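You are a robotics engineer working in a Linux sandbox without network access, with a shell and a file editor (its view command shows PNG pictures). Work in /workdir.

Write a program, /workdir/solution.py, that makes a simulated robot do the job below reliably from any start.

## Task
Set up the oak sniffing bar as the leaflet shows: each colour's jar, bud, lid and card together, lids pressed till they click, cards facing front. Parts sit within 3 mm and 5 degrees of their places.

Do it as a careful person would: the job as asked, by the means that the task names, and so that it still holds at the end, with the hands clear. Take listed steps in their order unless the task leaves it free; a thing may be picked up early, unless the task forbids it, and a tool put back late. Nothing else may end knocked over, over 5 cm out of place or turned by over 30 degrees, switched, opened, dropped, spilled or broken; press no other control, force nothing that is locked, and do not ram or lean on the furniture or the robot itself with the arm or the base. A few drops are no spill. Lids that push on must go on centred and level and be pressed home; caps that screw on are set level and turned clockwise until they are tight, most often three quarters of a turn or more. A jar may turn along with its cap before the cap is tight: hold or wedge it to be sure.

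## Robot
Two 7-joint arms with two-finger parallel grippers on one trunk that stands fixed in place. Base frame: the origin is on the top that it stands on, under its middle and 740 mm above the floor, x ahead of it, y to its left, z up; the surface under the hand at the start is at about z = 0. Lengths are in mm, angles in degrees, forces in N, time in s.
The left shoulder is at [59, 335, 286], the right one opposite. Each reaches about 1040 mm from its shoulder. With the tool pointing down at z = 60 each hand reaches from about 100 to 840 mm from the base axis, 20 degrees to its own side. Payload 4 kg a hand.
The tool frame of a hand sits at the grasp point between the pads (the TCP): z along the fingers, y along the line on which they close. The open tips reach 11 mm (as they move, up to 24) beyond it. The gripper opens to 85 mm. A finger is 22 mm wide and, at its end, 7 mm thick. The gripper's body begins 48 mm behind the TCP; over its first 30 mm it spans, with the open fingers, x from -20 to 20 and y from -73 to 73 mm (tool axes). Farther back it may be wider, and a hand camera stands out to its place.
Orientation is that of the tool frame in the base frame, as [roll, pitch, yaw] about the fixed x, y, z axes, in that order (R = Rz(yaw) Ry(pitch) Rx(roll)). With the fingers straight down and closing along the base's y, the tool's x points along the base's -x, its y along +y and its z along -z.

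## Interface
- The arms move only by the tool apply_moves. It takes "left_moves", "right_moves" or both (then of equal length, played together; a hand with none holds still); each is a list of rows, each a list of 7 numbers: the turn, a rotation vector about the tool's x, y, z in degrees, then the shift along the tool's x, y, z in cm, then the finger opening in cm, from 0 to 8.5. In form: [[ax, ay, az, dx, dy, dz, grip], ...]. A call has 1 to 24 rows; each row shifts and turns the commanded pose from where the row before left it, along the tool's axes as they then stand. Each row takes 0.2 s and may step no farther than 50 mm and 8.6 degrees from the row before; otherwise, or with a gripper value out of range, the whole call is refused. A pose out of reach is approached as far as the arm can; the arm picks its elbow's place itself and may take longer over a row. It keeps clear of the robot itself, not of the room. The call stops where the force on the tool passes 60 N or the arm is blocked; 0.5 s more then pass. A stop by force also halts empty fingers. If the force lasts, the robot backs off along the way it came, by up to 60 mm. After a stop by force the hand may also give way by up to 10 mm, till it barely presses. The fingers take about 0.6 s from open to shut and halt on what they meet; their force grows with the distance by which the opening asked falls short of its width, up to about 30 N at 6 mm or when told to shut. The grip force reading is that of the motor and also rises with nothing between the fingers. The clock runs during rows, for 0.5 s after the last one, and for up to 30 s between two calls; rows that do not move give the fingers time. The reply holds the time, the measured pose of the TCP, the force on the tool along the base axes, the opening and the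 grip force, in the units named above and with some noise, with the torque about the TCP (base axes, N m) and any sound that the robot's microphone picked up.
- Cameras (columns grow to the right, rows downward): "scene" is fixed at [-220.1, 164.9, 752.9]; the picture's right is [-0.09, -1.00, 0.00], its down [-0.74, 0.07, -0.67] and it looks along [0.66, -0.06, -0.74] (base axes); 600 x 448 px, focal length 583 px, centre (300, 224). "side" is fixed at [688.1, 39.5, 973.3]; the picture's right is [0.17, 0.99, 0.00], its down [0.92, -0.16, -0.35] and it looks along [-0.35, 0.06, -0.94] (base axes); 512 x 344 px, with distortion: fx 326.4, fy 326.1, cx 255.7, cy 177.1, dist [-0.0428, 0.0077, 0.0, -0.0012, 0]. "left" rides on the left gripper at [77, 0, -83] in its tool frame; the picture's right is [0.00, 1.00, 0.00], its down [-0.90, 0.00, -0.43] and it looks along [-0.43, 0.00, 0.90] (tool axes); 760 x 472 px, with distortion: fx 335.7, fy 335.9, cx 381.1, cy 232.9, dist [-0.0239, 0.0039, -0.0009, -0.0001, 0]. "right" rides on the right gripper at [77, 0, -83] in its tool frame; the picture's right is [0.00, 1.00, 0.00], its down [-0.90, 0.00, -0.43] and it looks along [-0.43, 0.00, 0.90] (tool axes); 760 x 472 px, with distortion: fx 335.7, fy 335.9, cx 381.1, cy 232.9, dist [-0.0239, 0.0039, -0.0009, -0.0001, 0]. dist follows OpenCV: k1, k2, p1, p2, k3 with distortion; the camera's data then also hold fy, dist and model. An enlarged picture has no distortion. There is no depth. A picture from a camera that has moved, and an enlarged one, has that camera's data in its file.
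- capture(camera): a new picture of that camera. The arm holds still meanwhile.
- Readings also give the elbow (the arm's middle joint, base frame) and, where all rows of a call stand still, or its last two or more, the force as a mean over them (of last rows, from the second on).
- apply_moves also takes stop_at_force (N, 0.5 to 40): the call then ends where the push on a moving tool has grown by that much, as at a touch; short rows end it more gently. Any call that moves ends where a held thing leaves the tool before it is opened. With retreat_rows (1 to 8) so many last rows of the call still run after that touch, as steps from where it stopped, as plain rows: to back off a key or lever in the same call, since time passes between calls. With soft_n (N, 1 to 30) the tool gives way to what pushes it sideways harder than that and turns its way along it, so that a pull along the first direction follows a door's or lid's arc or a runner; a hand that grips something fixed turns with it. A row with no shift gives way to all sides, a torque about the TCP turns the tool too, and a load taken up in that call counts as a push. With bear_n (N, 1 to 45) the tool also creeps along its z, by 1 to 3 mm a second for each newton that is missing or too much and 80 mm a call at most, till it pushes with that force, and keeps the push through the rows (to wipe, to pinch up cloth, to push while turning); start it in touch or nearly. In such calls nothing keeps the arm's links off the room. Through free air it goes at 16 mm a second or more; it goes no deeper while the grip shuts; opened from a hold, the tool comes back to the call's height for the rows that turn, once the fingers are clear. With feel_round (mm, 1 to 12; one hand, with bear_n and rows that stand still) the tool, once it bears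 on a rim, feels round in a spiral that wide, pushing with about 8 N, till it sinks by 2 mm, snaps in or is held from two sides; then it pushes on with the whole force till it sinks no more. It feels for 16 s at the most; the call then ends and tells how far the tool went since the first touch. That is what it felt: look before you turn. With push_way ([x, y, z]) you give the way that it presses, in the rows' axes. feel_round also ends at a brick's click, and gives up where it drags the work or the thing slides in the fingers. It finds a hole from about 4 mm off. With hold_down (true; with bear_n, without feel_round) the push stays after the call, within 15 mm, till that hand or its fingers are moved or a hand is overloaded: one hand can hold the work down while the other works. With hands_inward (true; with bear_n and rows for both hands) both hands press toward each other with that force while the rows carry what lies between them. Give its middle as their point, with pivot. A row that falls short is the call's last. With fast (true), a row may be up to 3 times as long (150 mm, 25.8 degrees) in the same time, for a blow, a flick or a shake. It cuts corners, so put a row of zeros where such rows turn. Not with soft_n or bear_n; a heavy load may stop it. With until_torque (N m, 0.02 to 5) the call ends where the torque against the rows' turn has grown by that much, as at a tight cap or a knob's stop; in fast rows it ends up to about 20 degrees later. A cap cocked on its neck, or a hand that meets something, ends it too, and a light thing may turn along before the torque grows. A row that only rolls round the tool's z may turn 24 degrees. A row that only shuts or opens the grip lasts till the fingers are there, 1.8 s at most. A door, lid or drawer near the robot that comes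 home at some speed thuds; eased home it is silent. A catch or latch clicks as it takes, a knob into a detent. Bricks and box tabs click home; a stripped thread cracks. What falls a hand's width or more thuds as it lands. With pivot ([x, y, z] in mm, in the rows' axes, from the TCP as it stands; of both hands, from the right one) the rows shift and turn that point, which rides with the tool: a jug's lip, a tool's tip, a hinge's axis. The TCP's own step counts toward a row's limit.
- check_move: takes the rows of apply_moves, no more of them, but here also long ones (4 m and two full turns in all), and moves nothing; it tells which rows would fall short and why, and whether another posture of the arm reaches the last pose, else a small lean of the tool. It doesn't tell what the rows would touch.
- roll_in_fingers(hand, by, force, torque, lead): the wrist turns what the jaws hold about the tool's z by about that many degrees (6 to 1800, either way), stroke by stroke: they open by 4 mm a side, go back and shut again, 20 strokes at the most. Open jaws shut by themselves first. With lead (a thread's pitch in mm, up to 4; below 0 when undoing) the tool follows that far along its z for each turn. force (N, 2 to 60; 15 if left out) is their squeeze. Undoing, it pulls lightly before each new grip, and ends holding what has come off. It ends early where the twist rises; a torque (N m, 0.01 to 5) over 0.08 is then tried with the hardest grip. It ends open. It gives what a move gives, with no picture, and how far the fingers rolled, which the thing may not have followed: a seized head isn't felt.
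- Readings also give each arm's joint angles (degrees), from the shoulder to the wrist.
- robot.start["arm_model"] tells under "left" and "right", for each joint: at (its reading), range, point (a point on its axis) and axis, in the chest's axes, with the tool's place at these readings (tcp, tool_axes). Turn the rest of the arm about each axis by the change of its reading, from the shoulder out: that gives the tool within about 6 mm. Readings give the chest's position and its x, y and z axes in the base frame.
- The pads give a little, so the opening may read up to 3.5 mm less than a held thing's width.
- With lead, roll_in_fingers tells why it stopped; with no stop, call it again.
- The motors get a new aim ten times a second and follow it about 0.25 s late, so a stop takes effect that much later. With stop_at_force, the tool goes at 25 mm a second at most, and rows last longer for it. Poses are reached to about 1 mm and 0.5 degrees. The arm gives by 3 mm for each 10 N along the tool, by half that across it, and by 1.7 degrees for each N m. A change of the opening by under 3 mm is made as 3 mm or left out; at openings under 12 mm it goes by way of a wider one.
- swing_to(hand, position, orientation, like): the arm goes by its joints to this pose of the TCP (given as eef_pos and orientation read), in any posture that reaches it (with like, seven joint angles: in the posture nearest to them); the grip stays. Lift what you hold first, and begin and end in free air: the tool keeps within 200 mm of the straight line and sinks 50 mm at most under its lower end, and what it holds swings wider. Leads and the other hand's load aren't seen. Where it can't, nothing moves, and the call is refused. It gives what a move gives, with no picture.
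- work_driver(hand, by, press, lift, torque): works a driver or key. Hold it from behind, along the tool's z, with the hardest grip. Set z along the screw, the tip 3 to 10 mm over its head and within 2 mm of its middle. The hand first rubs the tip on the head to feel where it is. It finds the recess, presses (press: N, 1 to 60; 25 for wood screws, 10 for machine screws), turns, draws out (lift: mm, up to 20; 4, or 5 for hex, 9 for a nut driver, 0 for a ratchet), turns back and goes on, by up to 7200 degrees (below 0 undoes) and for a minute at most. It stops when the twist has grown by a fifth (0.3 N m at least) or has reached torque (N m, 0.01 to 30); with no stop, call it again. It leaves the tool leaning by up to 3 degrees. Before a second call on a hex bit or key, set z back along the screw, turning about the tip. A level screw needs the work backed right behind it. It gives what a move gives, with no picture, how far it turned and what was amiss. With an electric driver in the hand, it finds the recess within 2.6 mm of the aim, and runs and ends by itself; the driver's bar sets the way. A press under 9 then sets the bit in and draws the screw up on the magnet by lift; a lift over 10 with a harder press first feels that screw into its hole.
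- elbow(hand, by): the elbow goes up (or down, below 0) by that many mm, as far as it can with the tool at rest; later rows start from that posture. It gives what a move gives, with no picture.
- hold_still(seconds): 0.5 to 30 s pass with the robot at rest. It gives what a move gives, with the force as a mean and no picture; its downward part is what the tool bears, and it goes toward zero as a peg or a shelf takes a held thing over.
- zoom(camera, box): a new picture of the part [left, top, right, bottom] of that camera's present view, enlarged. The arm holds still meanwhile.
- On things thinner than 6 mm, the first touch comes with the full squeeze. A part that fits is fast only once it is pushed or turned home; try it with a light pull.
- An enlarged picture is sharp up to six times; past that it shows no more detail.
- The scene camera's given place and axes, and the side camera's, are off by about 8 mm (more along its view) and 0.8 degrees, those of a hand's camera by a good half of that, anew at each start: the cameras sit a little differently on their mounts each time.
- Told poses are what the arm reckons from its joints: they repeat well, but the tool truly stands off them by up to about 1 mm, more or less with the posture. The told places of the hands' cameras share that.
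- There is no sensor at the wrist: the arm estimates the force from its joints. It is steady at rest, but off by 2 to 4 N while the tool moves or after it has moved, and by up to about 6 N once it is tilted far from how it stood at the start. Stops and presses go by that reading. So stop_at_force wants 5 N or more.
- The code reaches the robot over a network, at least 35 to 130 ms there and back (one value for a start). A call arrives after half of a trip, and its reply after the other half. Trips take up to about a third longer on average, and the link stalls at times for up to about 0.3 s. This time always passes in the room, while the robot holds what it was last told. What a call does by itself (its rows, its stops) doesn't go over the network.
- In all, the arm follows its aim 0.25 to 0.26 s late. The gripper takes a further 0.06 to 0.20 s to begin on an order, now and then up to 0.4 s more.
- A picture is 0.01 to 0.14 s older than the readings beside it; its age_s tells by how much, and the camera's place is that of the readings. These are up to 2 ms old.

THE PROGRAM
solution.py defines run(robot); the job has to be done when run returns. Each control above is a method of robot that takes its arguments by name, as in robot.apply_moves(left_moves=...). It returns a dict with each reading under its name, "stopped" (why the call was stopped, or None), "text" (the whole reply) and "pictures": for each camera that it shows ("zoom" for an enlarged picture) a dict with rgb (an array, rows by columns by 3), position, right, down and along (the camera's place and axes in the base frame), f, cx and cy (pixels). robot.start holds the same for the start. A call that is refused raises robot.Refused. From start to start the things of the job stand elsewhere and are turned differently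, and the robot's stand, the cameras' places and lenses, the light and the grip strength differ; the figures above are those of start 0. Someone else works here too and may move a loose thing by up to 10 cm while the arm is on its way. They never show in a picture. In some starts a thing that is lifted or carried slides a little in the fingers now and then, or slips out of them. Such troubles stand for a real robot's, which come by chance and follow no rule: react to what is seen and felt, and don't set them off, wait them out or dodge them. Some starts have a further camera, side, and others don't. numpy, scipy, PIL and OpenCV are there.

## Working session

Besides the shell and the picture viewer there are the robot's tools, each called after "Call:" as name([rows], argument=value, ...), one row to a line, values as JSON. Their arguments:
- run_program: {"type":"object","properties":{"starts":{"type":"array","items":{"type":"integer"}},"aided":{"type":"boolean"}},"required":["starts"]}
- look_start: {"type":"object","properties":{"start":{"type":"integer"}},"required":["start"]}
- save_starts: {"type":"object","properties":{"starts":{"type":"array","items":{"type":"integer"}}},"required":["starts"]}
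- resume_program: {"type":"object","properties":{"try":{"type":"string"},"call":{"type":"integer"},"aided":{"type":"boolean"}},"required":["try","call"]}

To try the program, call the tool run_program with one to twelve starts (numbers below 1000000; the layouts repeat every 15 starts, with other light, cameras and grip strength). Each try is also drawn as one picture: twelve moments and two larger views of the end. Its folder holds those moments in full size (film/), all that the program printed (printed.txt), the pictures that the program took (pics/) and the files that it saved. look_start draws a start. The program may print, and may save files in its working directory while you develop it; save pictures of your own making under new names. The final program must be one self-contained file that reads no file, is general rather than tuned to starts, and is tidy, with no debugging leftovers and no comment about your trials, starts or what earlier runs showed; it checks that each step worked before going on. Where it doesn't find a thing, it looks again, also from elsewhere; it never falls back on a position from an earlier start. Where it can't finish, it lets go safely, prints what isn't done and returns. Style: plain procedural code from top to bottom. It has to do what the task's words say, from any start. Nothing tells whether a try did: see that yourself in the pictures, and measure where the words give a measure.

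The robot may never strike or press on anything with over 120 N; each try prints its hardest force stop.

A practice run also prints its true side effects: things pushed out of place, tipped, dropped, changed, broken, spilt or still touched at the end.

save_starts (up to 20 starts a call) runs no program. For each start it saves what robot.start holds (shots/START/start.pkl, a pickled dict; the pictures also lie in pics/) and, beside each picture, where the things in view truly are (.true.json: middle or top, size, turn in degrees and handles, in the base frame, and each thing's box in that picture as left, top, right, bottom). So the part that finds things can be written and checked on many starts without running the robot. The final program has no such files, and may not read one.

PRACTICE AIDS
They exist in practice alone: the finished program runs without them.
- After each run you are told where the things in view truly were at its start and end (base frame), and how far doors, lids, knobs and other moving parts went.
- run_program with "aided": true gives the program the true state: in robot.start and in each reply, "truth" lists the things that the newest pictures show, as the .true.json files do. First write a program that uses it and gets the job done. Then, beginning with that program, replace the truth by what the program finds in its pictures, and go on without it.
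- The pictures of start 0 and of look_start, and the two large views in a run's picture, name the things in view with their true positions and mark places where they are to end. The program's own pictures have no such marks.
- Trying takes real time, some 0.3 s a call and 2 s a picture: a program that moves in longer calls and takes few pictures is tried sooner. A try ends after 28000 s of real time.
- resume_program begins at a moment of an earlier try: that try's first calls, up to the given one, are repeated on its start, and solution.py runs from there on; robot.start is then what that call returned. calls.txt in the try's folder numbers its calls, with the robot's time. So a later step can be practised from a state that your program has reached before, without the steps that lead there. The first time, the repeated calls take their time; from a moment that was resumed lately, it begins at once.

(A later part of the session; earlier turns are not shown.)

```bash
cd /workdir; cat dev/p1*.py
```

```text
"""Sets up the oak sniffing bar in the leaflet's order: jars, buds, lids, cards.

Lengths are in mm and angles in degrees. A pose is [x, y, z, yaw, pitch, roll] in the base frame.
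A thing's pose is that of the middle of its underside; its front faces its own -y.
A hand's pose is that of its TCP, with z up along the wrist, y along the closing line and the camera towards -x.
"""
from contextlib import suppress
from types import SimpleNamespace

import cv2
import numpy as np
from scipy.optimize import least_squares
from scipy.spatial.transform import Rotation

COLOURS = ("green", "orange", "purple")
SIDE = {"left": 1, "right": -1}
HAND_TO_TOOL = np.diag([-1.0, 1.0, -1.0])
SHOULDER_X, SHOULDER_Y, WRIST_LENGTH = 60, 330, 309

BAR_TOP, STATION_PITCH, JAR_RIM, TRAY_FLOOR, TRAY_RIM, CARD_IN_HOLDER = 26, 96, 67, 4, 8, 5
SEATS = {"jar": (-8, 15), "bud": (-8, 35), "lid": (-8, 61), "card": (42, 15)}
ROUND = ("jar", "lid")

# The kind "flat" is a card that has fallen over. Its length lies along x; face down, its colour is "bright".
WIDTH = {"jar": 50, "bud": 12, "lid": 56, "card": 3, "flat": 70}
HEIGHT = {"jar": 52, "bud": 19, "lid": 16, "card": 115, "flat": 3}
TIP_HEIGHT = {"jar": 25, "bud": 3, "lid": 3, "card": 88, "flat": -3}
OPEN = {"jar": 68, "bud": 31, "lid": 72, "card": 22, "flat": 82}
ENTRY = {"jar": 11, "bud": 32, "lid": 6, "card": 11}

# Grips on a bud: height of the fingertips, widest and narrowest opening. Only the first fits deep into a jar.
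BY_SHOULDERS, BY_SIDES = (16.8, 13.5, 10), (7.5, 21.6, 19.8)

# How far the shut fingers can move inside a jar, along the hand's x and y.
ROOM_IN_JAR = 4.5, 7.2

# Solids: pose of the middle, half sizes, and the radius by which the outline is rounded outwards.
SHAPES = {
    "jar": [((0, 0, 26, 0, 0, 0), (0, 0, 26), 25)],
    "bud": [((0, 0, 10, 0, 0, 0), (6, 0, 10), 11)],
    "lid": [((0, 0, 8, 0, 0, 0), (0, 0, 8), 28)],
    "card": [((0, 0, 58, 0, 0, 0), (35, 3, 58), 0)],
    "flat": [((0, 0, 2, 0, 0, 0), (58, 35, 2), 0)],
    "bar": [((0, 0, 13, 0, 0, 0), (150, 62, 14), 0)],
    "holder": [((0, 0, 13, 0, 0, 0), (46, 50, 13), 0)],
    "leaflet": [((0, -29, 133, 0, 0, -27), (210, 4, 149), 8), ((0, 67, 133, 0, 0, 12.5), (210, 4, 136), 8),
                ((0, 20, 50, 0, 0, 0), (210, 70, 50), 0)],
    "robot": [((0, 0, 30, 0, 0, 0), (0, 0, 30), 50), ((-20, 0, 80, 0, 0, 0), (90, 28, 32), 0),
              ((-70, 0, 405, 0, -15, 0), (0, 0, 320), 24),
              ((60, 330, 170, 0, 0, 0), (0, 0, 170), 52), ((60, -330, 170, 0, 0, 0), (0, 0, 170), 52)],
}

# The pose of the leaflet's sloping face, with x across and y up the sheet.
LEAFLET_FACE = np.array([0, -96.5, 0, 0, 0, 63])

# Tints: range of hue, range of saturation, least brightness, and the mix of red, green and blue that marks an edge.
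TINTS = {
    "green": ((67, 143), (0.25, 2), 0.12, (-1, 1.3, -0.3)),
    "orange": ((-9, 26), (0.45, 2), 0.12, (1, -1, 0)),
    "purple": ((240, 296), (0.25, 2), 0.12, (0.2, -1.2, 1)),
    "oak": ((25, 41), (0.42, 2), 0.12, (1, 0, -1)),
    "amber": ((12, 40), (0.6, 2), 0.12, (1, 0, -1)),
    "white": ((-9, 369), (-1, 0.42), 0.25, (0, 0, 1)),
    "bright": ((-9, 369), (-1, 0.25), 1.2, (0, 0, 1)),
}

# The search for a thing: the grid and the turns on which it begins, and the score that counts as a find.
SEARCH = {"bar": (9, range(0, 360, 6), 0.6), "leaflet": (12, range(0, 360, 6), 0.6),
          "holder": (8, range(0, 180, 12), 0.5), "jar": (5, range(1), 0.68), "lid": (4, range(1), 0.8),
          "bud": (3, range(0, 180, 20), 0.84), "card": (4, range(0, 360, 6), 0.75),
          "flat": (5, range(0, 360, 9), 0.3)}

# Poses of the left hand from which to look over the table; the right hand mirrors them.
LOOKOUTS = [(260, 170, 430, 170), (450, 170, 430, 0)]
MORE_LOOKOUTS = [(430, 330, 430, 90), (600, 120, 430, -110), (330, 60, 430, -80)]

# How many points of its edges must agree with a picture for a thing to count as measured.
AGREEING = {"bar": 55, "jar": 24, "lid": 40, "card": 65}

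S = SimpleNamespace()


class Trouble(Exception):
    """A step did not work out."""


# ---------------------------------------------------------------- geometry

def pose(*values):
    return np.array(list(values) + [0] * (6 - len(values)), float)


def axes(p):
    return Rotation.from_euler("ZYX", p[3:], degrees=True).as_matrix()


def pose_of(position, rotation):
    return np.r_[position, Rotation.from_matrix(rotation).as_euler("ZYX", degrees=True)]


def to_world(p, points):
    return np.asarray(points, float) @ axes(p).T + p[:3]


def to_local(p, points):
    return (np.asarray(points, float) - p[:3]) @ axes(p)


def compose(p, q):
    return pose_of(to_world(p, q[:3]), axes(p) @ axes(q))


def inverse(p):
    return pose_of(to_local(p, [0, 0, 0]), axes(p).T)


def raised(p, height):
    return p + pose(0, 0, height)


def wrap(angle):
    return (angle + 180) % 360 - 180


def lattice(xs, ys, zs):
    return np.stack(np.meshgrid(xs, ys, zs, indexing="ij"), -1).reshape(-1, 3).astype(float)


def circle(radius, z, count=24):
    a = np.arange(count) * 2 * np.pi / count
    return np.c_[radius * np.cos(a), radius * np.sin(a), np.full(count, z)]


def station(colour):
    return (COLOURS.index(colour) - 1) * STATION_PITCH


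def seat(kind, colour):
    """Where a part belongs, by the bar's latest pose."""
    return compose(S.places["bar", None], pose(station(colour), *SEATS[kind]))
```

```bash
cd /workdir; cat dev/p2*.py
```

```text
# ---------------------------------------------------------------- moving

def command(name, **arguments):
    try:
        reply = getattr(S.robot, name)(**arguments)
    except S.robot.Refused as refusal:
        raise Trouble(f"{name} was refused: {refusal}")
    if "left_eef_pos" in reply:
        S.readings = reply
    S.clicks += "snap" in str(reply.get("heard"))
    return reply


def reading(hand, name):
    return S.readings[f"{hand}_{name}"]


def hand_pose(hand):
    tool = Rotation.from_euler("xyz", reading(hand, "orientation"), degrees=True).as_matrix()
    return pose_of(reading(hand, "eef_pos"), tool @ HAND_TO_TOOL)


def between(start, goals, step, turn):
    """Poses from start through the goals, no farther apart than step and turn."""
    poses = [start]
    for goal in goals:
        change = goal - poses[-1]
        count = int(max(np.linalg.norm(change[:3]) / step, np.abs(change[3:]).sum() / turn)) + 1
        poses += list(np.linspace(poses[-1], goal, count + 1)[1:])
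    return poses


def rows_along(hand, goals, step, turn):
    poses = between(hand_pose(hand), goals, step, turn)
    rows = []
    for a, b in zip(poses, poses[1:]):
        tool = axes(a) @ HAND_TO_TOOL
        spin = Rotation.from_matrix(tool.T @ axes(b) @ HAND_TO_TOOL).as_rotvec(degrees=True)
        rows.append(np.r_[spin, (b - a)[:3] @ tool / 10, S.opening[hand] / 10].tolist())
    return rows


def play(hand, rows, **options):
    for first in range(0, len(rows), 24):
        reply = command("apply_moves", **{hand + "_moves": rows[first:first + 24]}, **options)
        if reply["stopped"]:
            break
    return reply


def set_opening(hand, *openings):
    """Moves the fingers to each of the openings in turn."""
    S.opening[hand] = openings[-1]
    play(hand, [[0, 0, 0, 0, 0, 0, opening / 10] for opening in np.repeat(openings, 2).tolist()])


def shift(hand, goal, step=30, **options):
    """A straight move that turns the hand the short way round."""
    now = hand_pose(hand)
    goal = pose(*goal[:3], now[3] + wrap(goal[3] - now[3]), *goal[4:])
    return play(hand, rows_along(hand, [goal], step, 6), **options)


def lift(hand, height, step=20):
    goal = raised(hand_pose(hand), height)
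    if shift(hand, goal, step)["stopped"] and (S.load[hand] or shift(hand, goal, step)["stopped"]):
        raise Trouble("the hand lost its load or was stopped on its way up")


def lower(hand, z, force, step=4):
    """Goes straight down to z or to a touch; tells how far above z the hand stays."""
    now = hand_pose(hand)
    shift(hand, raised(now, z - now[2]), step, stop_at_force=force)
    return hand_pose(hand)[2] - z


def settle(hand, goal, point=(0, 0, 0), across=0.5, up=2):
    """Moves to a nearby pose until the given point of the hand is within so much of its place."""
    for _ in range(5):
        error = to_world(hand_pose(hand), point) - to_world(goal, point)
        if np.hypot(*error[:2]) < across and abs(error[2]) < up and abs(wrap(hand_pose(hand)[3] - goal[3])) < 0.5:
            return
        shift(hand, goal, 10)


# ---------------------------------------------------------------- keeping clear

def finger_reach(opening):
    """How far the fingertips reach below the TCP."""
    return np.sqrt(57 ** 2 - (opening / 2 - 6.3) ** 2) - 33


def hand_points(opening):
    """Points on the outside of the fingers, the gripper, its camera and the wrist."""
    tip, half = -finger_reach(opening), opening / 2
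    outline = [(11, half, tip), (11, half + 7, tip), (11, half + 14, tip + 14), (14, half + 19, tip + 30),
               (18, half + 26, tip + 46), (20, 56 + opening / 5, 48), (20, 56 + opening / 5, 70)]
    parts = [lattice((-x, 0, x), (-y, y), [z]) for x, y, z in outline]
    parts += [lattice((-20, 20), (-30, 0, 30), [50]), lattice((-102, -80, -58), (-25, 0, 25), (60, 90, 125)),
              lattice([68], (-30, 0, 30), (90, 120, 150))]
    return np.vstack(parts + [circle(50, z, 12) for z in range(80, 340, 32)])


def load_points(hand):
    """Points on what the hand holds, in the hand's frame."""
    if S.load[hand] is None:
        return np.zeros((0, 3))
    kind, grasp = S.load[hand]
    middle, half, radius = SHAPES[kind][0]
    core = lattice(*[np.unique([-h, 0, h]) for h in half]) + middle[:3]
    return to_world(grasp, (core[:, None] + circle(radius, 0, 8)).reshape(-1, 3))


def solids(ignore=()):
    things = {**S.places, **{part: seat(*part) for part in S.done}, ("robot", None): pose()}
    return [(compose(place, pose(*middle)), half, radius) for name, place in things.items() if name not in ignore
            for middle, half, radius in SHAPES[name[0]]]


def clearance(poses, points, obstacles):
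    cloud = np.vstack([to_world(p, points) for p in poses])
    least = np.inf
    for middle, half, radius in obstacles:
        out = np.maximum(np.abs(to_local(middle, cloud)) - half, 0)
        least = min(least, np.hypot(np.maximum(np.hypot(out[:, 0], out[:, 1]) - radius, 0), out[:, 2]).min())
    return least


def polar(hand, point):
    """Distance and bearing from the hand's shoulder."""
    x, y = point[0] - SHOULDER_X, point[1] - SIDE[hand] * SHOULDER_Y
    return np.array([np.hypot(x, y), np.degrees(np.arctan2(y, x))])


def wrist_polar(hand, p):
    return polar(hand, to_world(p, (0, 0, WRIST_LENGTH)))


def unwrapped(hand, goal):
    """The goal with its yaw on the turn that keeps the arm's last joint in range, and that joint's angle there."""
    now = hand_pose(hand)
    swing = wrist_polar(hand, goal)[1] - wrist_polar(hand, now)[1]
    neutral = now[3] + swing + SIDE[hand] * reading(hand, "joint angles")[6]
    twist = wrap(goal[3] - neutral)
    return pose(*goal[:3], neutral + twist, *goal[4:]), abs(twist)


def route(hand, goal, below=0):
    """Poses that lead up, round the shoulder and down to the goal, or None. The arm must also reach below it."""
    now, goal = hand_pose(hand), unwrapped(hand, goal)[0]
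    points = np.vstack([hand_points(S.opening[hand]), load_points(hand)])
    lowest = 88 - min((points @ axes(p)[2]).min() for p in (now, goal))
    sweep = np.linspace(now, goal, 7)
    distance, bearing = np.linspace(polar(hand, now), polar(hand, goal), 7).T
    arc = sweep.copy()
    arc[:, 0] = SHOULDER_X + distance * np.cos(np.radians(bearing))
    arc[:, 1] = SIDE[hand] * SHOULDER_Y + distance * np.sin(np.radians(bearing))
    obstacles, tries = solids(), 0
    margin = min(18, clearance([raised(p, max(lowest - p[2], 0)) for p in (now, goal)], points, obstacles) - 1)
    for floor in lowest + np.array([0, -28, 25, 50, 90, 140, 210]):
        for way in (sweep.copy(), arc.copy()):
            way[:, 2] = np.maximum(way[:, 2], floor)
            if clearance(between(way[0], way[1:], 15, 10), points, obstacles) < max(margin, 4):
                continue
            rows = rows_along(hand, [*way, goal, raised(goal, -below)], 400, 90)
            if "short" not in command("check_move", **{hand + "_moves": rows})["text"]:
                return [*way, goal]
            tries += 1
            if tries == 6:
                return None
    return None


def follow(hand, way):
    reply = play(hand, rows_along(hand, way + way[-1:], 40, 8))
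    if reply["stopped"]:
        raise Trouble(reply["stopped"])
    now = hand_pose(hand)
    if np.linalg.norm(now[:3] - way[-1][:3]) > 12 or abs(wrap(now[3] - way[-1][3])) > 4:
        S.awkward.append((hand, way[-1]))
        raise Trouble("the arm fell short of its goal")


def travel(hand, goal):
    """Takes the hand to the goal if there is a clear way; tells whether it did."""
    use(hand)
    way = route(hand, goal)
    if way:
        follow(hand, way)
    return bool(way)


def unwind(hand):
    """Raises an arm and brings it into its elbow-up posture in front of its shoulder."""
    lift(hand, 430 - hand_pose(hand)[2], 40)
    command("swing_to", hand=hand, position=[400, SIDE[hand] * SHOULDER_Y, 430], orientation=[180, 0, 0],
            like=[0, 10, 0, 70, 0, 100, 0])


def park(hand):
    goal = pose(230, SIDE[hand] * 590, 450, 180 + SIDE[hand] * 57)
    way = route(hand, goal)
    if not way:
        unwind(hand)
        way = route(hand, goal)
    if way:
        follow(hand, way)


def use(hand):
    """One arm works at a time; the other waits at its side."""
    if S.active != hand:
        park(S.active)
        S.active = hand


def usable_hands():
    """The hands that may go to work, the active one first."""
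    return [S.active] if S.load[S.active] else sorted(SIDE, key=lambda hand: hand != S.active)


def failures_at(hand, p):
    """How often the hand was held up at much the same place and turn."""
    return sum(other == hand and np.hypot(*(p - q)[:2]) < 20 and abs(wrap(p[3] - q[3])) < 40 for other, q in S.awkward)


def choices(options, opening, above, ignore, hands):
    """Pairs of a hand and one of the poses, the roomiest and easiest first."""
    points, obstacles, ranked = hand_points(opening), solids(ignore), []
    for option in options:
        room = clearance([raised(option, z) for z in np.linspace(0, above, 6)], points, obstacles)
        for hand in hands:
            if room > 3 and 248 < wrist_polar(hand, option)[0] < 700:
                strain = max(unwrapped(hand, option)[1] - 100, 0) / 8 + abs(option[4]) / 2
                cost = strain + 60 / min(room, 20) + 6 * (hand != S.active) + 20 * failures_at(hand, option)
                ranked.append((cost, hand, option))
    return [entry[1:] for entry in sorted(ranked, key=lambda entry: entry[0])]


def approach(options, opening, above, ignore, hands=None):
    """Takes a hand to so much above the best of the poses that it can reach; tells the hand and that pose."""
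    hands = hands or usable_hands()
    for count in (8, 24, 90):
        best = choices(options, opening, above, ignore, hands)[:count]
        for hand, option in sorted(best, key=lambda choice: choice[0] != best[0][0]):
            use(hand)
            if S.load[hand] is None:
                S.opening[hand] = opening
            way = route(hand, raised(option, above), above)
            if way:
                follow(hand, way)
                return hand, option
        if best:
            with suppress(Trouble):
                unwind(S.active)
    raise Trouble("no hand finds a clear way there")
```

```bash
cd /workdir; cat dev/p3a*.py dev/p3b*.py dev/p3c*.py
```

```text
# ---------------------------------------------------------------- pictures

def band(values, low, high, blur):
    return np.clip(np.minimum(values - low, high - values) / (2 * blur) + 0.5, 0, 1)


def balanced(rgb):
    """The picture divided by the colour of its grey surfaces."""
    for limit in (0.3, 0.15, 0.1):
        few = rgb[::4, ::4].reshape(-1, 3)
        value = few.max(1)
        grey = (np.ptp(few, axis=1) < limit * value) & (value > 0.4 * np.percentile(value, 90))
        if grey.any():
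            rgb = rgb / np.median(few[grey], axis=0)
    return rgb


def tint_maps(rgb):
    """How much each pixel looks like each of the tints."""
    hue, saturation, value = cv2.split(cv2.cvtColor(rgb, cv2.COLOR_RGB2HSV))
    return np.dstack([band(hue, *hues, 2) * band(saturation, *saturations, 0.07) * band(value, least, 99, 0.04)
                      for hues, saturations, least, _ in TINTS.values()])


def view_of(picture, hand):
    """A picture without distortion, with its camera as it was told."""
    lens = np.array([[picture["f"], 0, picture["cx"] - 0.5], [0, picture.get("fy", picture["f"]), picture["cy"] - 0.5],
                     [0, 0, 1]])
    rgb = picture["rgb"]
    if "dist" in picture:
        rgb = cv2.undistort(rgb, lens, np.array(picture["dist"]))
    soft = cv2.GaussianBlur(balanced(rgb.astype(np.float32)), (0, 0), 0.8)
    told = pose_of(picture["position"], np.array([picture["right"], picture["down"], picture["along"]]).T)
    return SimpleNamespace(soft=soft, tints=tint_maps(soft), lens=lens, told=told, hand=hand)


def camera(view):
    return compose(view.told, S.mount[view.hand])


def pixels(view, local):
    """Where points of the camera's frame lie in the picture."""
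    return local[..., :2] / np.maximum(local[..., 2:], 1) * view.lens[[0, 1], [0, 1]] + view.lens[:2, 2]


def project(view, points):
    return pixels(view, to_local(camera(view), points))


def sample(picture, uv):
    return cv2.remap(picture, uv.astype(np.float32), None, cv2.INTER_LINEAR)


# ---------------------------------------------------------------- finding things

def frame(x, y, z, half_x, half_y, step):
    """Points round a level rectangle."""
    xs, ys = (np.linspace(-half, half, int(2 * half / step) + 2) for half in (half_x, half_y))
    return np.vstack([lattice(xs, (-half_y, half_y), [z]), lattice((-half_x, half_x), ys[1:-1], [z])]) + (x, y, 0)


def pattern(kind, colour):
    """Groups of points on and round a thing, each with a tint that speaks for it or against it, and a weight."""
    if kind == "bar":
        labels = [(frame(station(c), -49, 27, 31, 6.5, 14), c, 0.17) for c in COLOURS]
        top, around = lattice(np.linspace(-143, 143, 7), (-30, 12, 55), [26]), frame(0, 0, 13, 170, 82, 50)
        return labels + [(top, "oak", 0.5), (around, "oak", -0.5)]
    if kind == "leaflet":
        drawings = np.linspace((-178, 206, 0), (-114, 192, 0), 6), np.linspace((-75, 68, 0), (25, 38, 0), 6)
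        paper = lattice(np.linspace(-190, 190, 9), (18, 150), [0]), lattice((-105, 200), (50, 90), [0])
        groups = [(frame(126, 68, 0, 62, 21, 21), "amber", 0.4), (np.vstack(drawings), "amber", 0.4),
                  (lattice((-52, -42), (108, 120), [0]), "green", 0.1),
                  (lattice((14, 26), (80, 92), [0]), "purple", 0.1), (np.vstack(paper), "oak", -1)]
        return [(to_world(LEAFLET_FACE, points), tint, weight) for points, tint, weight in groups]
    if kind == "holder":
        around = frame(0, 0, 13, 62, 66, 20)
        return [(frame(0, 0, 26, 42, 46, 15), "oak", 0.7), (around, "oak", -0.7), (around, "white", 0.3)]
    if kind == "jar":
        return [(np.vstack([circle(6, 12, 4), circle(20, 12, 12)]), colour, 1), (circle(38, 14), colour, -1)]
    if kind == "lid":
        return [(np.vstack([circle(19, 14, 12), circle(25.5, 14, 12)]), colour, 1),
                (circle(6, 13, 6), colour, -0.5), (circle(35, 9), colour, -0.7)]
    if kind == "bud":
        tint = "amber" if colour == "orange" else colour
        inner, outer = circle(1, 10, 16) * (13.5, 8, 1), circle(1, 10, 24) * (20, 14, 1)
        return [(np.vstack([inner * (0.4, 0.4, 1), inner]), tint, 1), (outer, tint, -0.6),
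                (circle(27, 10), tint, -0.4), (circle(30, 10), "oak", -0.3)]
    if kind == "flat":
        heading, text = (lattice(xs, np.linspace(-22, 22, 7), [3]) for xs in ((16, 22, 28, 34), (-36, -22, -8, 4)))
        weights = (0.2, 0.2) if colour == "bright" else (0.5, -0.5)
        return [(frame(0, 0, 3, 55.7, 33.2, 12), colour, 0.6), (frame(0, 0, 3, 60, 37.5, 12), colour, -1),
                (heading, colour, weights[0]), (text, colour, weights[1])]
    return [(lattice(np.linspace(-32, 32, 9), [-1.4], (90, 112)), colour, 0.6),
            (lattice((-32.5, 32.5), [-1.4], np.linspace(70, 110, 5)), colour, 0.4),
            (lattice(np.linspace(-32, 32, 9), [-1.4], [122]), colour, -0.6),
            (lattice((-39, 39), [-1.4], np.linspace(70, 110, 5)), colour, -0.6)]


def unhidden(view, kind, colour, z):
    """The view's tints, blank where other things lie that could be taken for this one."""
    tints = view.tints.copy()
    ignore = [(kind, colour), ("robot", None)]
    if colour in COLOURS:
        ignore += [(k, c) for k in SEATS for c in COLOURS if c != colour]
    if z > BAR_TOP - 5:
        ignore += [("bar", None), ("holder", None)]
    for middle, half, radius in solids(ignore):
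        corners = lattice(*[(-h, h) for h in half])[:, None] + circle(radius + 3, 0, 8)
        outline = project(view, to_world(middle, corners.reshape(-1, 3))).clip(-9000, 9000).astype(np.int32)
        blank = cv2.fillConvexPoly(np.zeros(tints.shape[:2], np.uint8), cv2.convexHull(outline), 1)
        tints[blank > 0] = 0
    return tints


def scores(view, tints, groups, places):
    """How well a pattern at each of many poses agrees with the view; 1 is the best."""
    eye, total = camera(view), 0
    turns = axes(eye).T @ Rotation.from_euler("ZYX", places[:, 3:], degrees=True).as_matrix()
    for points, tint, weight in groups:
        uv = pixels(view, points @ turns.swapaxes(1, 2) + to_local(eye, places[:, None, :3]))
        total = total + weight * sample(tints[..., list(TINTS).index(tint)], uv).mean(1)
    return total


def locate(view, kind, colour, z, near=(300, 0), reach=680, ruled_out=()):
    """The best score for a thing in the view, away from the places that are ruled out, and its pose there."""
    groups, tints, eye = pattern(kind, colour), unhidden(view, kind, colour, z), camera(view)
    step, turns, _ = SEARCH[kind]
    guesses = []
    for points, tint, _ in groups[:3 if kind == "bar" else 1]:
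        rows, columns = np.nonzero(tints[::2, ::2, list(TINTS).index(tint)] > 0.5)
        rays = np.c_[2 * columns, 2 * rows, np.ones(len(rows))] @ np.linalg.inv(view.lens).T @ axes(eye).T
        spots = eye[:3] + rays * (z + points[0, 2] - eye[2]) / np.minimum(rays[:, 2:], -0.01)
        spots = np.unique(np.round(spots[:, :2] / step), axis=0) * step
        for yaw in turns:
            middles = spots - to_world(pose(0, 0, 0, yaw), points[0])[:2]
            guesses.append(np.c_[middles, np.tile((z, yaw, 0, 0), (len(middles), 1))])
    places = np.vstack(guesses)
    places = places[np.linalg.norm(places[:, :2] - near[:2], axis=1) < reach]
    for other in ruled_out:
        places = places[np.linalg.norm(places[:, :2] - other[:2], axis=1) > 100]
    if kind == "card":
        bearing = np.degrees(np.arctan2(eye[1] - places[:, 1], eye[0] - places[:, 0]))
        places = places[np.abs(wrap(bearing - places[:, 3] + 90)) < 70]
    if not len(places):
        return 0, None
    moves = lattice(*[(-1, 0, 1)] * 3) @ [pose(step), pose(0, step), pose(0, 0, 0, turns.step * (len(turns) > 1))]
    for shrink in (2, 3, 5, 8, 14, 0):
        batches = np.array_split(places, len(places) // 9000 + 1)
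        values = np.concatenate([scores(view, tints, groups, batch) for batch in batches])
        places = places[np.argsort(-values)[:40]]
        if shrink:
            places = np.unique((places[:, None] + moves / shrink).reshape(-1, 6), axis=0)
    return values.max(), places[0]


def refine(views, kind, colour, place, spread):
    """The best score for a thing near a place, at any height and tilt, and its pose there."""
    dice, groups, places = np.random.default_rng(0), pattern(kind, colour), place[None]
    for shrink in 0.85 ** np.arange(22):
        places = np.vstack([places, dice.choice(places, 2000) + dice.normal(0, spread, (2000, 6)) * shrink])
        values = np.mean([scores(view, view.tints, groups, places) for view in views], axis=0)
        places = places[np.argsort(-values)[:25]]
    return values.max(), places[0]


# ---------------------------------------------------------------- measuring by edges

def path(corners, step=4):
    """Points along straight lines through the corners."""
    corners = np.array(corners, float)
    pieces = [np.linspace(a, b, int(np.linalg.norm(b - a) / step) + 2)[:-1] for a, b in zip(corners, corners[1:])]
    return np.vstack(pieces + [corners[-1:]])


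def sides(x, y, z, half_x, half_y):
    """The four sides of a level rectangle, anticlockwise from its front."""
    corners = np.array([(-1, -1, 0), (1, -1, 0), (1, 1, 0), (-1, 1, 0)]) * (half_x, half_y, 0) + (x, y, z)
    return [path([a, b]) for a, b in zip(corners, np.roll(corners, -1, 0))]


def arc(radius, z, middle, half):
    a = np.radians(middle + np.linspace(-half, half, int(abs(half) / 3) + 2))
    return np.c_[radius * np.cos(a), radius * np.sin(a), np.full(len(a), z)]


def edges(kind, colour, eye):
    """Lines where a tint ends, for an eye in the thing's frame; seen from above, the tint is on their left."""
    if kind == "bar":
        far = eye[1] > -62, eye[0] < 150, eye[1] < 62, eye[0] > -150
        outline = [(side, "oak") for side, sharp in zip(sides(0, 0, BAR_TOP, 150, 62), far) if sharp]
        return outline + [(side, c) for c in COLOURS for side in sides(station(c), -49, 26.8, 34, 9)]
    if kind == "flat":
        return [(side, colour) for side in sides(0, 0, 3, 56.8, 34.25)]
    if kind == "card":
        x = 35 if eye[0] > 0 else -35
        front, back = (path([(x, y, 2), (x, y, 115), (-x, y, 115)], 3)[::1 if x * y > 0 else -1] for y in (-1.4, 1.4))
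        ends = [path([(end, -0.8, z), (end, 0.8, z)], 0.15)[::end // 35] for end, z in ((x, 0), (x, 115), (-x, 115))]
        return [(line, "white") for line in [front, *ends, back][:5 if eye[1] < 5 else 4]]
    if kind == "bud":
        radii, middle = np.array([16.5, 10, 9.5]), (0, 0, 9.5)
        x, y, z = (eye - middle) / radii
        facing = pose(0, 0, 0, *np.degrees([np.arctan2(y, x), np.arctan2(np.hypot(x, y), z)]))
        return [(to_world(facing, arc(1, 0.1, 0, 180)) * radii + middle, "amber" if colour == "orange" else colour)]
    near = np.degrees(np.arctan2(eye[1], eye[0]))
    wall = np.degrees(np.arccos(28 / max(np.hypot(*eye[:2]), 30))) - 3
    if kind == "jar":
        return [(arc(24.8, 1.5, near, wall), colour), (arc(23.9, 19.7, near + 180, 75), colour),
                (arc(22, 52, near, 40), colour)]
    return [(arc(27.8, 0, near, wall), colour), (arc(27.9, 14.2, near + 180, 175 - wall), colour),
            (arc(17.7, 14.7, near, -60), colour)]


def edge_points(view, place, kind, colour):
    """For each edge: its points in the thing's frame, the outward normals in the picture, and its tint."""
    for line, tint in edges(kind, colour, to_local(place, camera(view)[:3])):
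        along = np.diff(project(view, to_world(place, line)), axis=0)
        normals = along[:, ::-1] * (-1, 1) / (np.linalg.norm(along, axis=1, keepdims=True) + 1e-9)
        points = (line[1:] + line[:-1]) / 2
        shown = (to_world(place, points)[:, 2] > BAR_TOP + 3) | (kind != "card")
        if shown.any():
            yield points[shown], normals[shown], tint


def drops(view, uv, normals, tint):
    """How steeply the tint falls off along the normals, and whether it is there on the inner side."""
    fall = (sample(view.soft, uv - normals) - sample(view.soft, uv + normals)) @ TINTS[tint][3]
    within = np.all((uv > 8) & (uv < np.array(view.soft.shape[1::-1]) - 8), axis=-1)
    return np.maximum(fall, 0), within & (sample(view.tints[..., list(TINTS).index(tint)], uv - 2 * normals) > 0.3)


def align(view, kind, colour, place, shifts):
    """The place, shifted by that one of the shifts which lays its edges best on those of the view."""
    total, eye = 0, camera(view)
    for points, normals, tint in edge_points(view, place, kind, colour):
        uv = pixels(view, to_local(eye, to_world(place, points + shifts[:, None])))
        fall, valid = drops(view, uv, normals, tint)
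        total = total + (np.sqrt(np.minimum(fall, 0.5)) * valid).sum(1)
    return compose(place, pose(*shifts[total.argmax()]))


def trace(view, place, kind, colour, reach):
    """Looks across a thing's edges; tells points of them, where they are seen, the normals there, and weights."""
    found, offsets = [], np.arange(-reach - 2, reach + 2.1, 0.5)
    for points, normals, tint in edge_points(view, place, kind, colour):
        uv = project(view, to_world(place, points))
        fall, valid = drops(view, uv[:, None] + offsets[:, None] * normals[:, None], normals[:, None], tint)
        best = (fall * valid * (3 - np.abs(offsets) / reach))[:, 4:-4].argmax(1)[:, None] + np.arange(9)
        fall, valid = np.take_along_axis(fall, best, 1), np.take_along_axis(valid, best, 1)
        peak = np.maximum(fall - fall.max(1, keepdims=True) / 2, 1e-9)
        seen = uv + normals * np.average(offsets[best], axis=1, weights=peak)[:, None]
        found.append(np.c_[points, seen, normals, np.clip(fall[:, 4] / 0.04 - 1, 0, 1) * valid[:, 4]])
    found = np.vstack(found)
    return np.split(found[found[:, 7] > 0], (3, 5, 7), axis=1)


def fit(views, kind, colour, place, spread, reaches=(5, 3, 2), mount_spread=(0,) * 6):
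    """The pose near a place whose edges agree best with the views, and how many points of them agree.

    The spreads tell how far the pose, in its own frame, and the camera's mount may be off.
    """
    spreads = np.r_[spread, mount_spread].astype(float)
    scale, mount = np.diag(spreads)[spreads > 0], S.mount[views[0].hand]

    def moved(values):
        change = values @ scale
        S.mount[views[0].hand] = mount + change[6:]
        return compose(place, change[:6])

    def misses(values):
        now = moved(values)
        return np.concatenate([((project(view, to_world(now, points)) - seen) * normals * weights).sum(1) / reach
                               for view, (points, seen, normals, weights) in zip(views, traces)])

    def costs(values):
        miss = misses(values)
        return np.r_[np.sign(miss) * np.sqrt(np.log1p((5 * miss) ** 2)), values]

    values = np.zeros(len(scale))
    for reach in reaches:
        traces = [trace(view, moved(values), kind, colour, reach) for view in views]
        values = least_squares(costs, values, ftol=1e-4, max_nfev=20).x
    return moved(values), np.sum(np.abs(misses(values)) < 0.4)
```

```bash
cd /workdir; cat dev/p3d*.py
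```

```text
# ---------------------------------------------------------------- looking

def look(hand):
    return view_of(command("capture", camera=hand)["pictures"][hand], hand)


def look_closer(view, place):
    """An enlarged view of the part of a view round a place."""
    u, v = np.clip(project(view, place[:3]), 90, np.array(view.soft.shape[1::-1]) - 90).astype(int).tolist()
    reply = command("zoom", camera=view.hand, box=[u - 90, v - 90, u + 90, v + 90])
    return view_of(reply["pictures"]["zoom"], view.hand)


def look_down(place, height, yaws=range(0, 360, 30)):
    """A list with a view from above the place; it is empty if no hand gets there."""
    try:
        return [look(approach([pose(*place[:2], height, yaw) for yaw in yaws], 85, 0, [])[0])]
    except Trouble:
        return []


def look_round(lookouts):
    """Yields views of the table from those lookouts that the hands can reach."""
    for hand in usable_hands():
        for x, y, z, yaw in lookouts:
            if travel(hand, pose(x, SIDE[hand] * y, z, SIDE[hand] * yaw)):
                yield look(hand)


def sightings(views, kind, colour, z, ruled_out=()):
    """The poses at which the views show a thing, first the one on which they agree best."""
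    enough = SEARCH[kind][2]
    found = [locate(view, kind, colour, z, ruled_out=ruled_out) for view in views]
    found = [(score, place) for score, place in found if score > 0.8 * enough]
    votes = [(score + sum(s * s for s, p in found if np.linalg.norm((p - place)[:2]) < 30), place)
             for score, place in found if score > enough]
    return [place for _, place in sorted(votes, key=lambda vote: -vote[0])]


def find(views, kind, colour, z=0):
    """Finds a thing in the views, and adds views from other lookouts for as long as it is not seen."""
    more = look_round(MORE_LOOKOUTS + LOOKOUTS)
    while not (seen := sightings(views, kind, colour, z)):
        if (view := next(more, None)) is None:
            raise Trouble(f"no view shows the {kind}")
        views.append(view)
    S.places[kind, colour] = seen[0]


def look_at_front(place):
    return look_down(compose(place, pose(0, -70)), 230, place[3] + np.array([90, 70, 110, 50, 130]))


def round_the_holder(views):
    """Yields views from all sides of each thing that looks like the card holder, and from other lookouts."""
    visited = []
    for lookouts in ([], MORE_LOOKOUTS, [], [], LOOKOUTS, []):
        for place in sightings(views, "holder", None, 0, visited)[:1]:
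            visited.append(place)
            for turn in (0, 180, 90, 270):
                yield from look_at_front(place + pose(0, 0, 0, turn))
        yield from look_round(lookouts)


def find_cards(views, wanted):
    """Finds the cards in their holder by their printed fronts; a wanted one tells from where to look at all."""
    colours = [colour for colour in COLOURS if ("card", colour) not in S.done]
    for thing in [("holder", None)] + [("card", colour) for colour in colours]:
        S.places.pop(thing, None)
    more = round_the_holder(views)
    while not (seen := [place for c in wanted for place in sightings(views, "card", c, CARD_IN_HOLDER)]):
        if (view := next(more, None)) is None:
            raise Trouble("no view shows the cards")
        views.append(view)
    views += look_at_front(seen[0])
    for colour in colours:
        with suppress(Trouble):
            find(views, "card", colour, CARD_IN_HOLDER)
    near = [p for (kind, _), p in S.places.items() if kind == "card" and np.linalg.norm((p - seen[0])[:2]) < 100]
    S.places["holder", None] = pose(*np.mean(near or seen[:1], axis=0)[:2], 0, seen[0][3])


def calibrate(hand):
    """Finds how the hand's camera sits on its mount, from views of the bar with the hand turned and shifted."""
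    bar, views = S.places["bar", None], []
    for x, z, turns in ((0, 320, (-90, 90)), (-85, 170, (120, 0, -120)), (85, 170, (-120, 0, 120))):
        for turn in turns:
            above = to_world(bar, (x, -25, z))
            if travel(hand, pose(*above, 180 + polar(hand, above)[1] + turn)):
                views.append(look(hand))
    if len(views) < 3:
        raise Trouble(f"the {hand} hand cannot look at the bar")
    bar = max((locate(view, "bar", None, 0) for view in views[:2]), key=lambda found: found[0])[1]
    for some in (views[:2], views):
        bar, agreeing = fit(some, "bar", None, bar, (10, 10, 0, 3, 0, 0), (20, 14, 10, 6, 4), (5, 5, 8, 0.5, 0.5, 0.5))
    if agreeing < 100 * len(views):
        raise Trouble(f"the {hand} camera's views of the bar do not agree")
    S.places["bar", None] = bar


def survey():
    for hand in SIDE:
        lift(hand, 430 - hand_pose(hand)[2], 40)
    for hand in SIDE:
        unwind(hand)
    views = list(look_round(LOOKOUTS))
    find(views, "bar", None)
    find(views, "leaflet", None)
    for hand in usable_hands():
        calibrate(hand)
    find(views, "leaflet", None)
    find_cards(views, COLOURS)
    for kind, z in (("lid", 0), ("jar", 0), ("bud", TRAY_FLOOR)):
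        for colour in COLOURS:
            find(views, kind, colour, z)


def measure(view, kind, colour, place, reach):
    """The exact pose of a part that stands within so many mm of the place, or None."""
    shifts = np.arange(-reach, reach + 0.1, 0.75)
    if kind == "bud":
        score, place = locate(view, kind, colour, place[2], place, reach)
        if score < 0.75:
            return None
        return fit([view], kind, colour, place, (3, 3, 0, 10, 0, 0), (9, 9))[0]
    if kind == "card":
        place = align(view, kind, colour, place, lattice([0], shifts, [0]))
        place, agreeing = fit([view], kind, colour, place, (3, 5, 0, 3, 0, 3), (14, 8, 4, 3, 2))
    else:
        place = align(view, kind, colour, place, lattice(shifts, shifts, [0]))
        place, agreeing = fit([view], kind, colour, place, (3, 3, 0.3, 0, 0, 0))
    return place if agreeing >= AGREEING[kind] else None


def spot(view, kind, colour):
    """Measures a loose part at its last place, or where the view shows it now."""
    last = S.places[kind, colour]
    if kind == "flat":
        return refine([view], kind, colour, last, (2, 2, 0, 1, 0, 0))[1]
    place = measure(view, kind, colour, last, 14)
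    if place is None and kind != "card":
        score, place = locate(view, kind, colour, last[2], last, 130)
        place = measure(view, kind, colour, place, 40) if score > 0.5 else None
    if place is None:
        raise Trouble("it is not where it was")
    if kind in ROUND:
        place[2:4] = last[2:4]
    elif kind == "card":
        place[:2] = to_world(place, (0, 0, 10))[:2]
    else:
        place[3] = last[3] + wrap(2 * (place[3] - last[3])) / 2
    return pose(*place[:4])


def refit_bar(view):
    """Measures the bar in a close view, which also takes up the arm's own error in this posture."""
    place, agreeing = fit([view], "bar", None, S.places["bar", None] * (1, 1, 0, 1, 0, 0), (2, 2, 0.5, 0.7, 0.2, 0.2),
                          (12, 8, 5, 3, 2))
    if agreeing < AGREEING["bar"]:
        find([], "bar", None)
        raise Trouble("the bar has moved")
    S.places["bar", None] = place


def refit_load(view, colour):
    """Measures how the held part sits in the fingers, starting from how it was taken."""
    kind, now = S.load[view.hand][0], hand_pose(view.hand)
    place = compose(now, S.first_grasp)
    if kind == "card":
        place, agreeing = fit([view], kind, colour, place, (2, 0.5, 1.5, 0.5, 0.5, 0.5), (16, 8, 4, 3, 2))
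    else:
        place = compose(place, pose(0, 0, 0, now[3] - place[3]))
        place = align(view, kind, colour, place, lattice(np.arange(-6, 6.1, 0.5), (-1, 0, 1), np.arange(-9, 4, 0.5)))
        place, agreeing = fit([view], kind, colour, place, (3, 1, 3, 0, 0.5, 0))
    if agreeing >= AGREEING[kind]:
        S.load[view.hand] = kind, compose(inverse(now), place)


def roughness(view, colour, height, fine, coarse):
    """Points at a height above a jar's floor, in the frame of the bud's seat, and how rough the view is there."""
    grid = np.arange(-24, 24.1, 0.4)
    points = lattice(grid, grid, [height]).reshape(len(grid), len(grid), 3)
    patch = np.log(sample(view.soft, project(view, to_world(seat("bud", colour), points))).sum(2) + 0.05)
    return points, np.abs(cv2.GaussianBlur(patch, (0, 0), fine) - cv2.GaussianBlur(patch, (0, 0), coarse))


def oval(points, half_x, half_y):
    """Below 1 for points within a level oval."""
    return np.hypot(points[..., 0] / half_x, points[..., 1] / half_y)


def holds_bud(view, colour):
    """Tells a bud in its jar from the jar's smooth floor by its rough surface."""
    points, rough = roughness(view, colour, 14, 1.5, 5)
    return np.median(rough[oval(points, 13, 8) < 1]) > 0.018


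def bud_in_jar(view, colour):
    """The pose of the oval that best covers what is rough on a jar's floor, in the frame of the bud's seat."""
    points, rough = roughness(view, colour, 15, 0.5, 1.5)
    rough = cv2.morphologyEx(rough, cv2.MORPH_CLOSE, cv2.getStructuringElement(cv2.MORPH_ELLIPSE, (7, 7)))
    floor = oval(points, 18.7, 18.7) < 1
    level = np.sqrt(np.prod(np.percentile(rough[floor], (30, 75))))
    votes, found = (np.minimum(rough / level, 2) - 1) * floor, []
    for yaw in range(-90, 90):
        outline = band(oval(to_local(pose(0, 0, 0, yaw), points), 16.7, 10.5), -1, 1, 0.13)
        sums = cv2.filter2D(votes, -1, outline, borderType=cv2.BORDER_CONSTANT)
        found.append((sums.max(), *points.reshape(-1, 3)[sums.argmax(), :2], 0, yaw))
    return pose(*max(found)[1:])


def top_offset(view, colour):
    """How far the white top edge of a card in its slot stands behind the slot's middle."""
    slot = seat("card", colour)
    along, across = np.arange(4, 33, 2) * np.sign(to_local(slot, camera(view)[:3])[0]), np.arange(-14, 12, 0.25)
    points = to_world(slot, lattice(along, across, [HEIGHT["card"]])).reshape(len(along), len(across), 3)
    white = np.percentile(sample(view.soft, project(view, points)).min(2), 10, axis=0)
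    rise = white[6:] - white[:-6]
    return across[rise.argmax() + 3] + WIDTH["card"] / 2 if rise.max() > 0.25 else np.inf


def find_fallen(colour):
    """Looks for a card that has fallen over and lies flat or leans on something; tells the tint it shows, or None."""
    faces, found = (colour, "bright"), []
    for face in faces:
        S.places.pop(("flat", face), None)
    views = look_down(hand_pose(S.active), 260) + list(look_round(LOOKOUTS))
    for face in faces:
        visited = []
        while len(visited) < 2 and (seen := sightings(views, "flat", face, BAR_TOP, visited)):
            visited.append(seen[0])
            if close := [view for yaw in (0, 120, 240) for view in look_down(seen[0], 210, range(yaw, yaw + 90, 30))]:
                found.append((*refine(close, "flat", face, seen[0], (15, 15, 15, 15, 20, 12)), face))
    for score, place, face in sorted(found, key=lambda entry: -entry[0]):
        if score > 0.65 and (level := axes(place)[2, 2]) > 0.5:
            S.places["flat", face] = pose(*place[:2], max(place[2], 0), place[3]) if level > 0.99 else place
            return face
    return None


def find_again(kind, colour):
    """Looks for a part in its seat, round the place where the hand last was, all over the table, and on the bar."""
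    if kind == "card":
        slot = seat(kind, colour)
        if any(locate(view, kind, colour, slot[2], slot, 15)[0] > SEARCH[kind][2] for view in look_at_front(slot)):
            return S.done.add((kind, colour))
        return find_cards(list(look_round(LOOKOUTS)), [colour])
    views = look_down(hand_pose(S.active), 260)
    for view in look_down(seat(kind, colour), 150):
        refit_bar(view)
        if kind == "bud" and holds_bud(view, colour):
            return S.done.add((kind, colour))
        if kind in ROUND and (place := measure(view, kind, colour, seat(kind, colour), 12)) is not None:
            S.places[kind, colour] = place
            return
    try:
        find(views, kind, colour)
    except Trouble:
        find(views, kind, colour, BAR_TOP)
```

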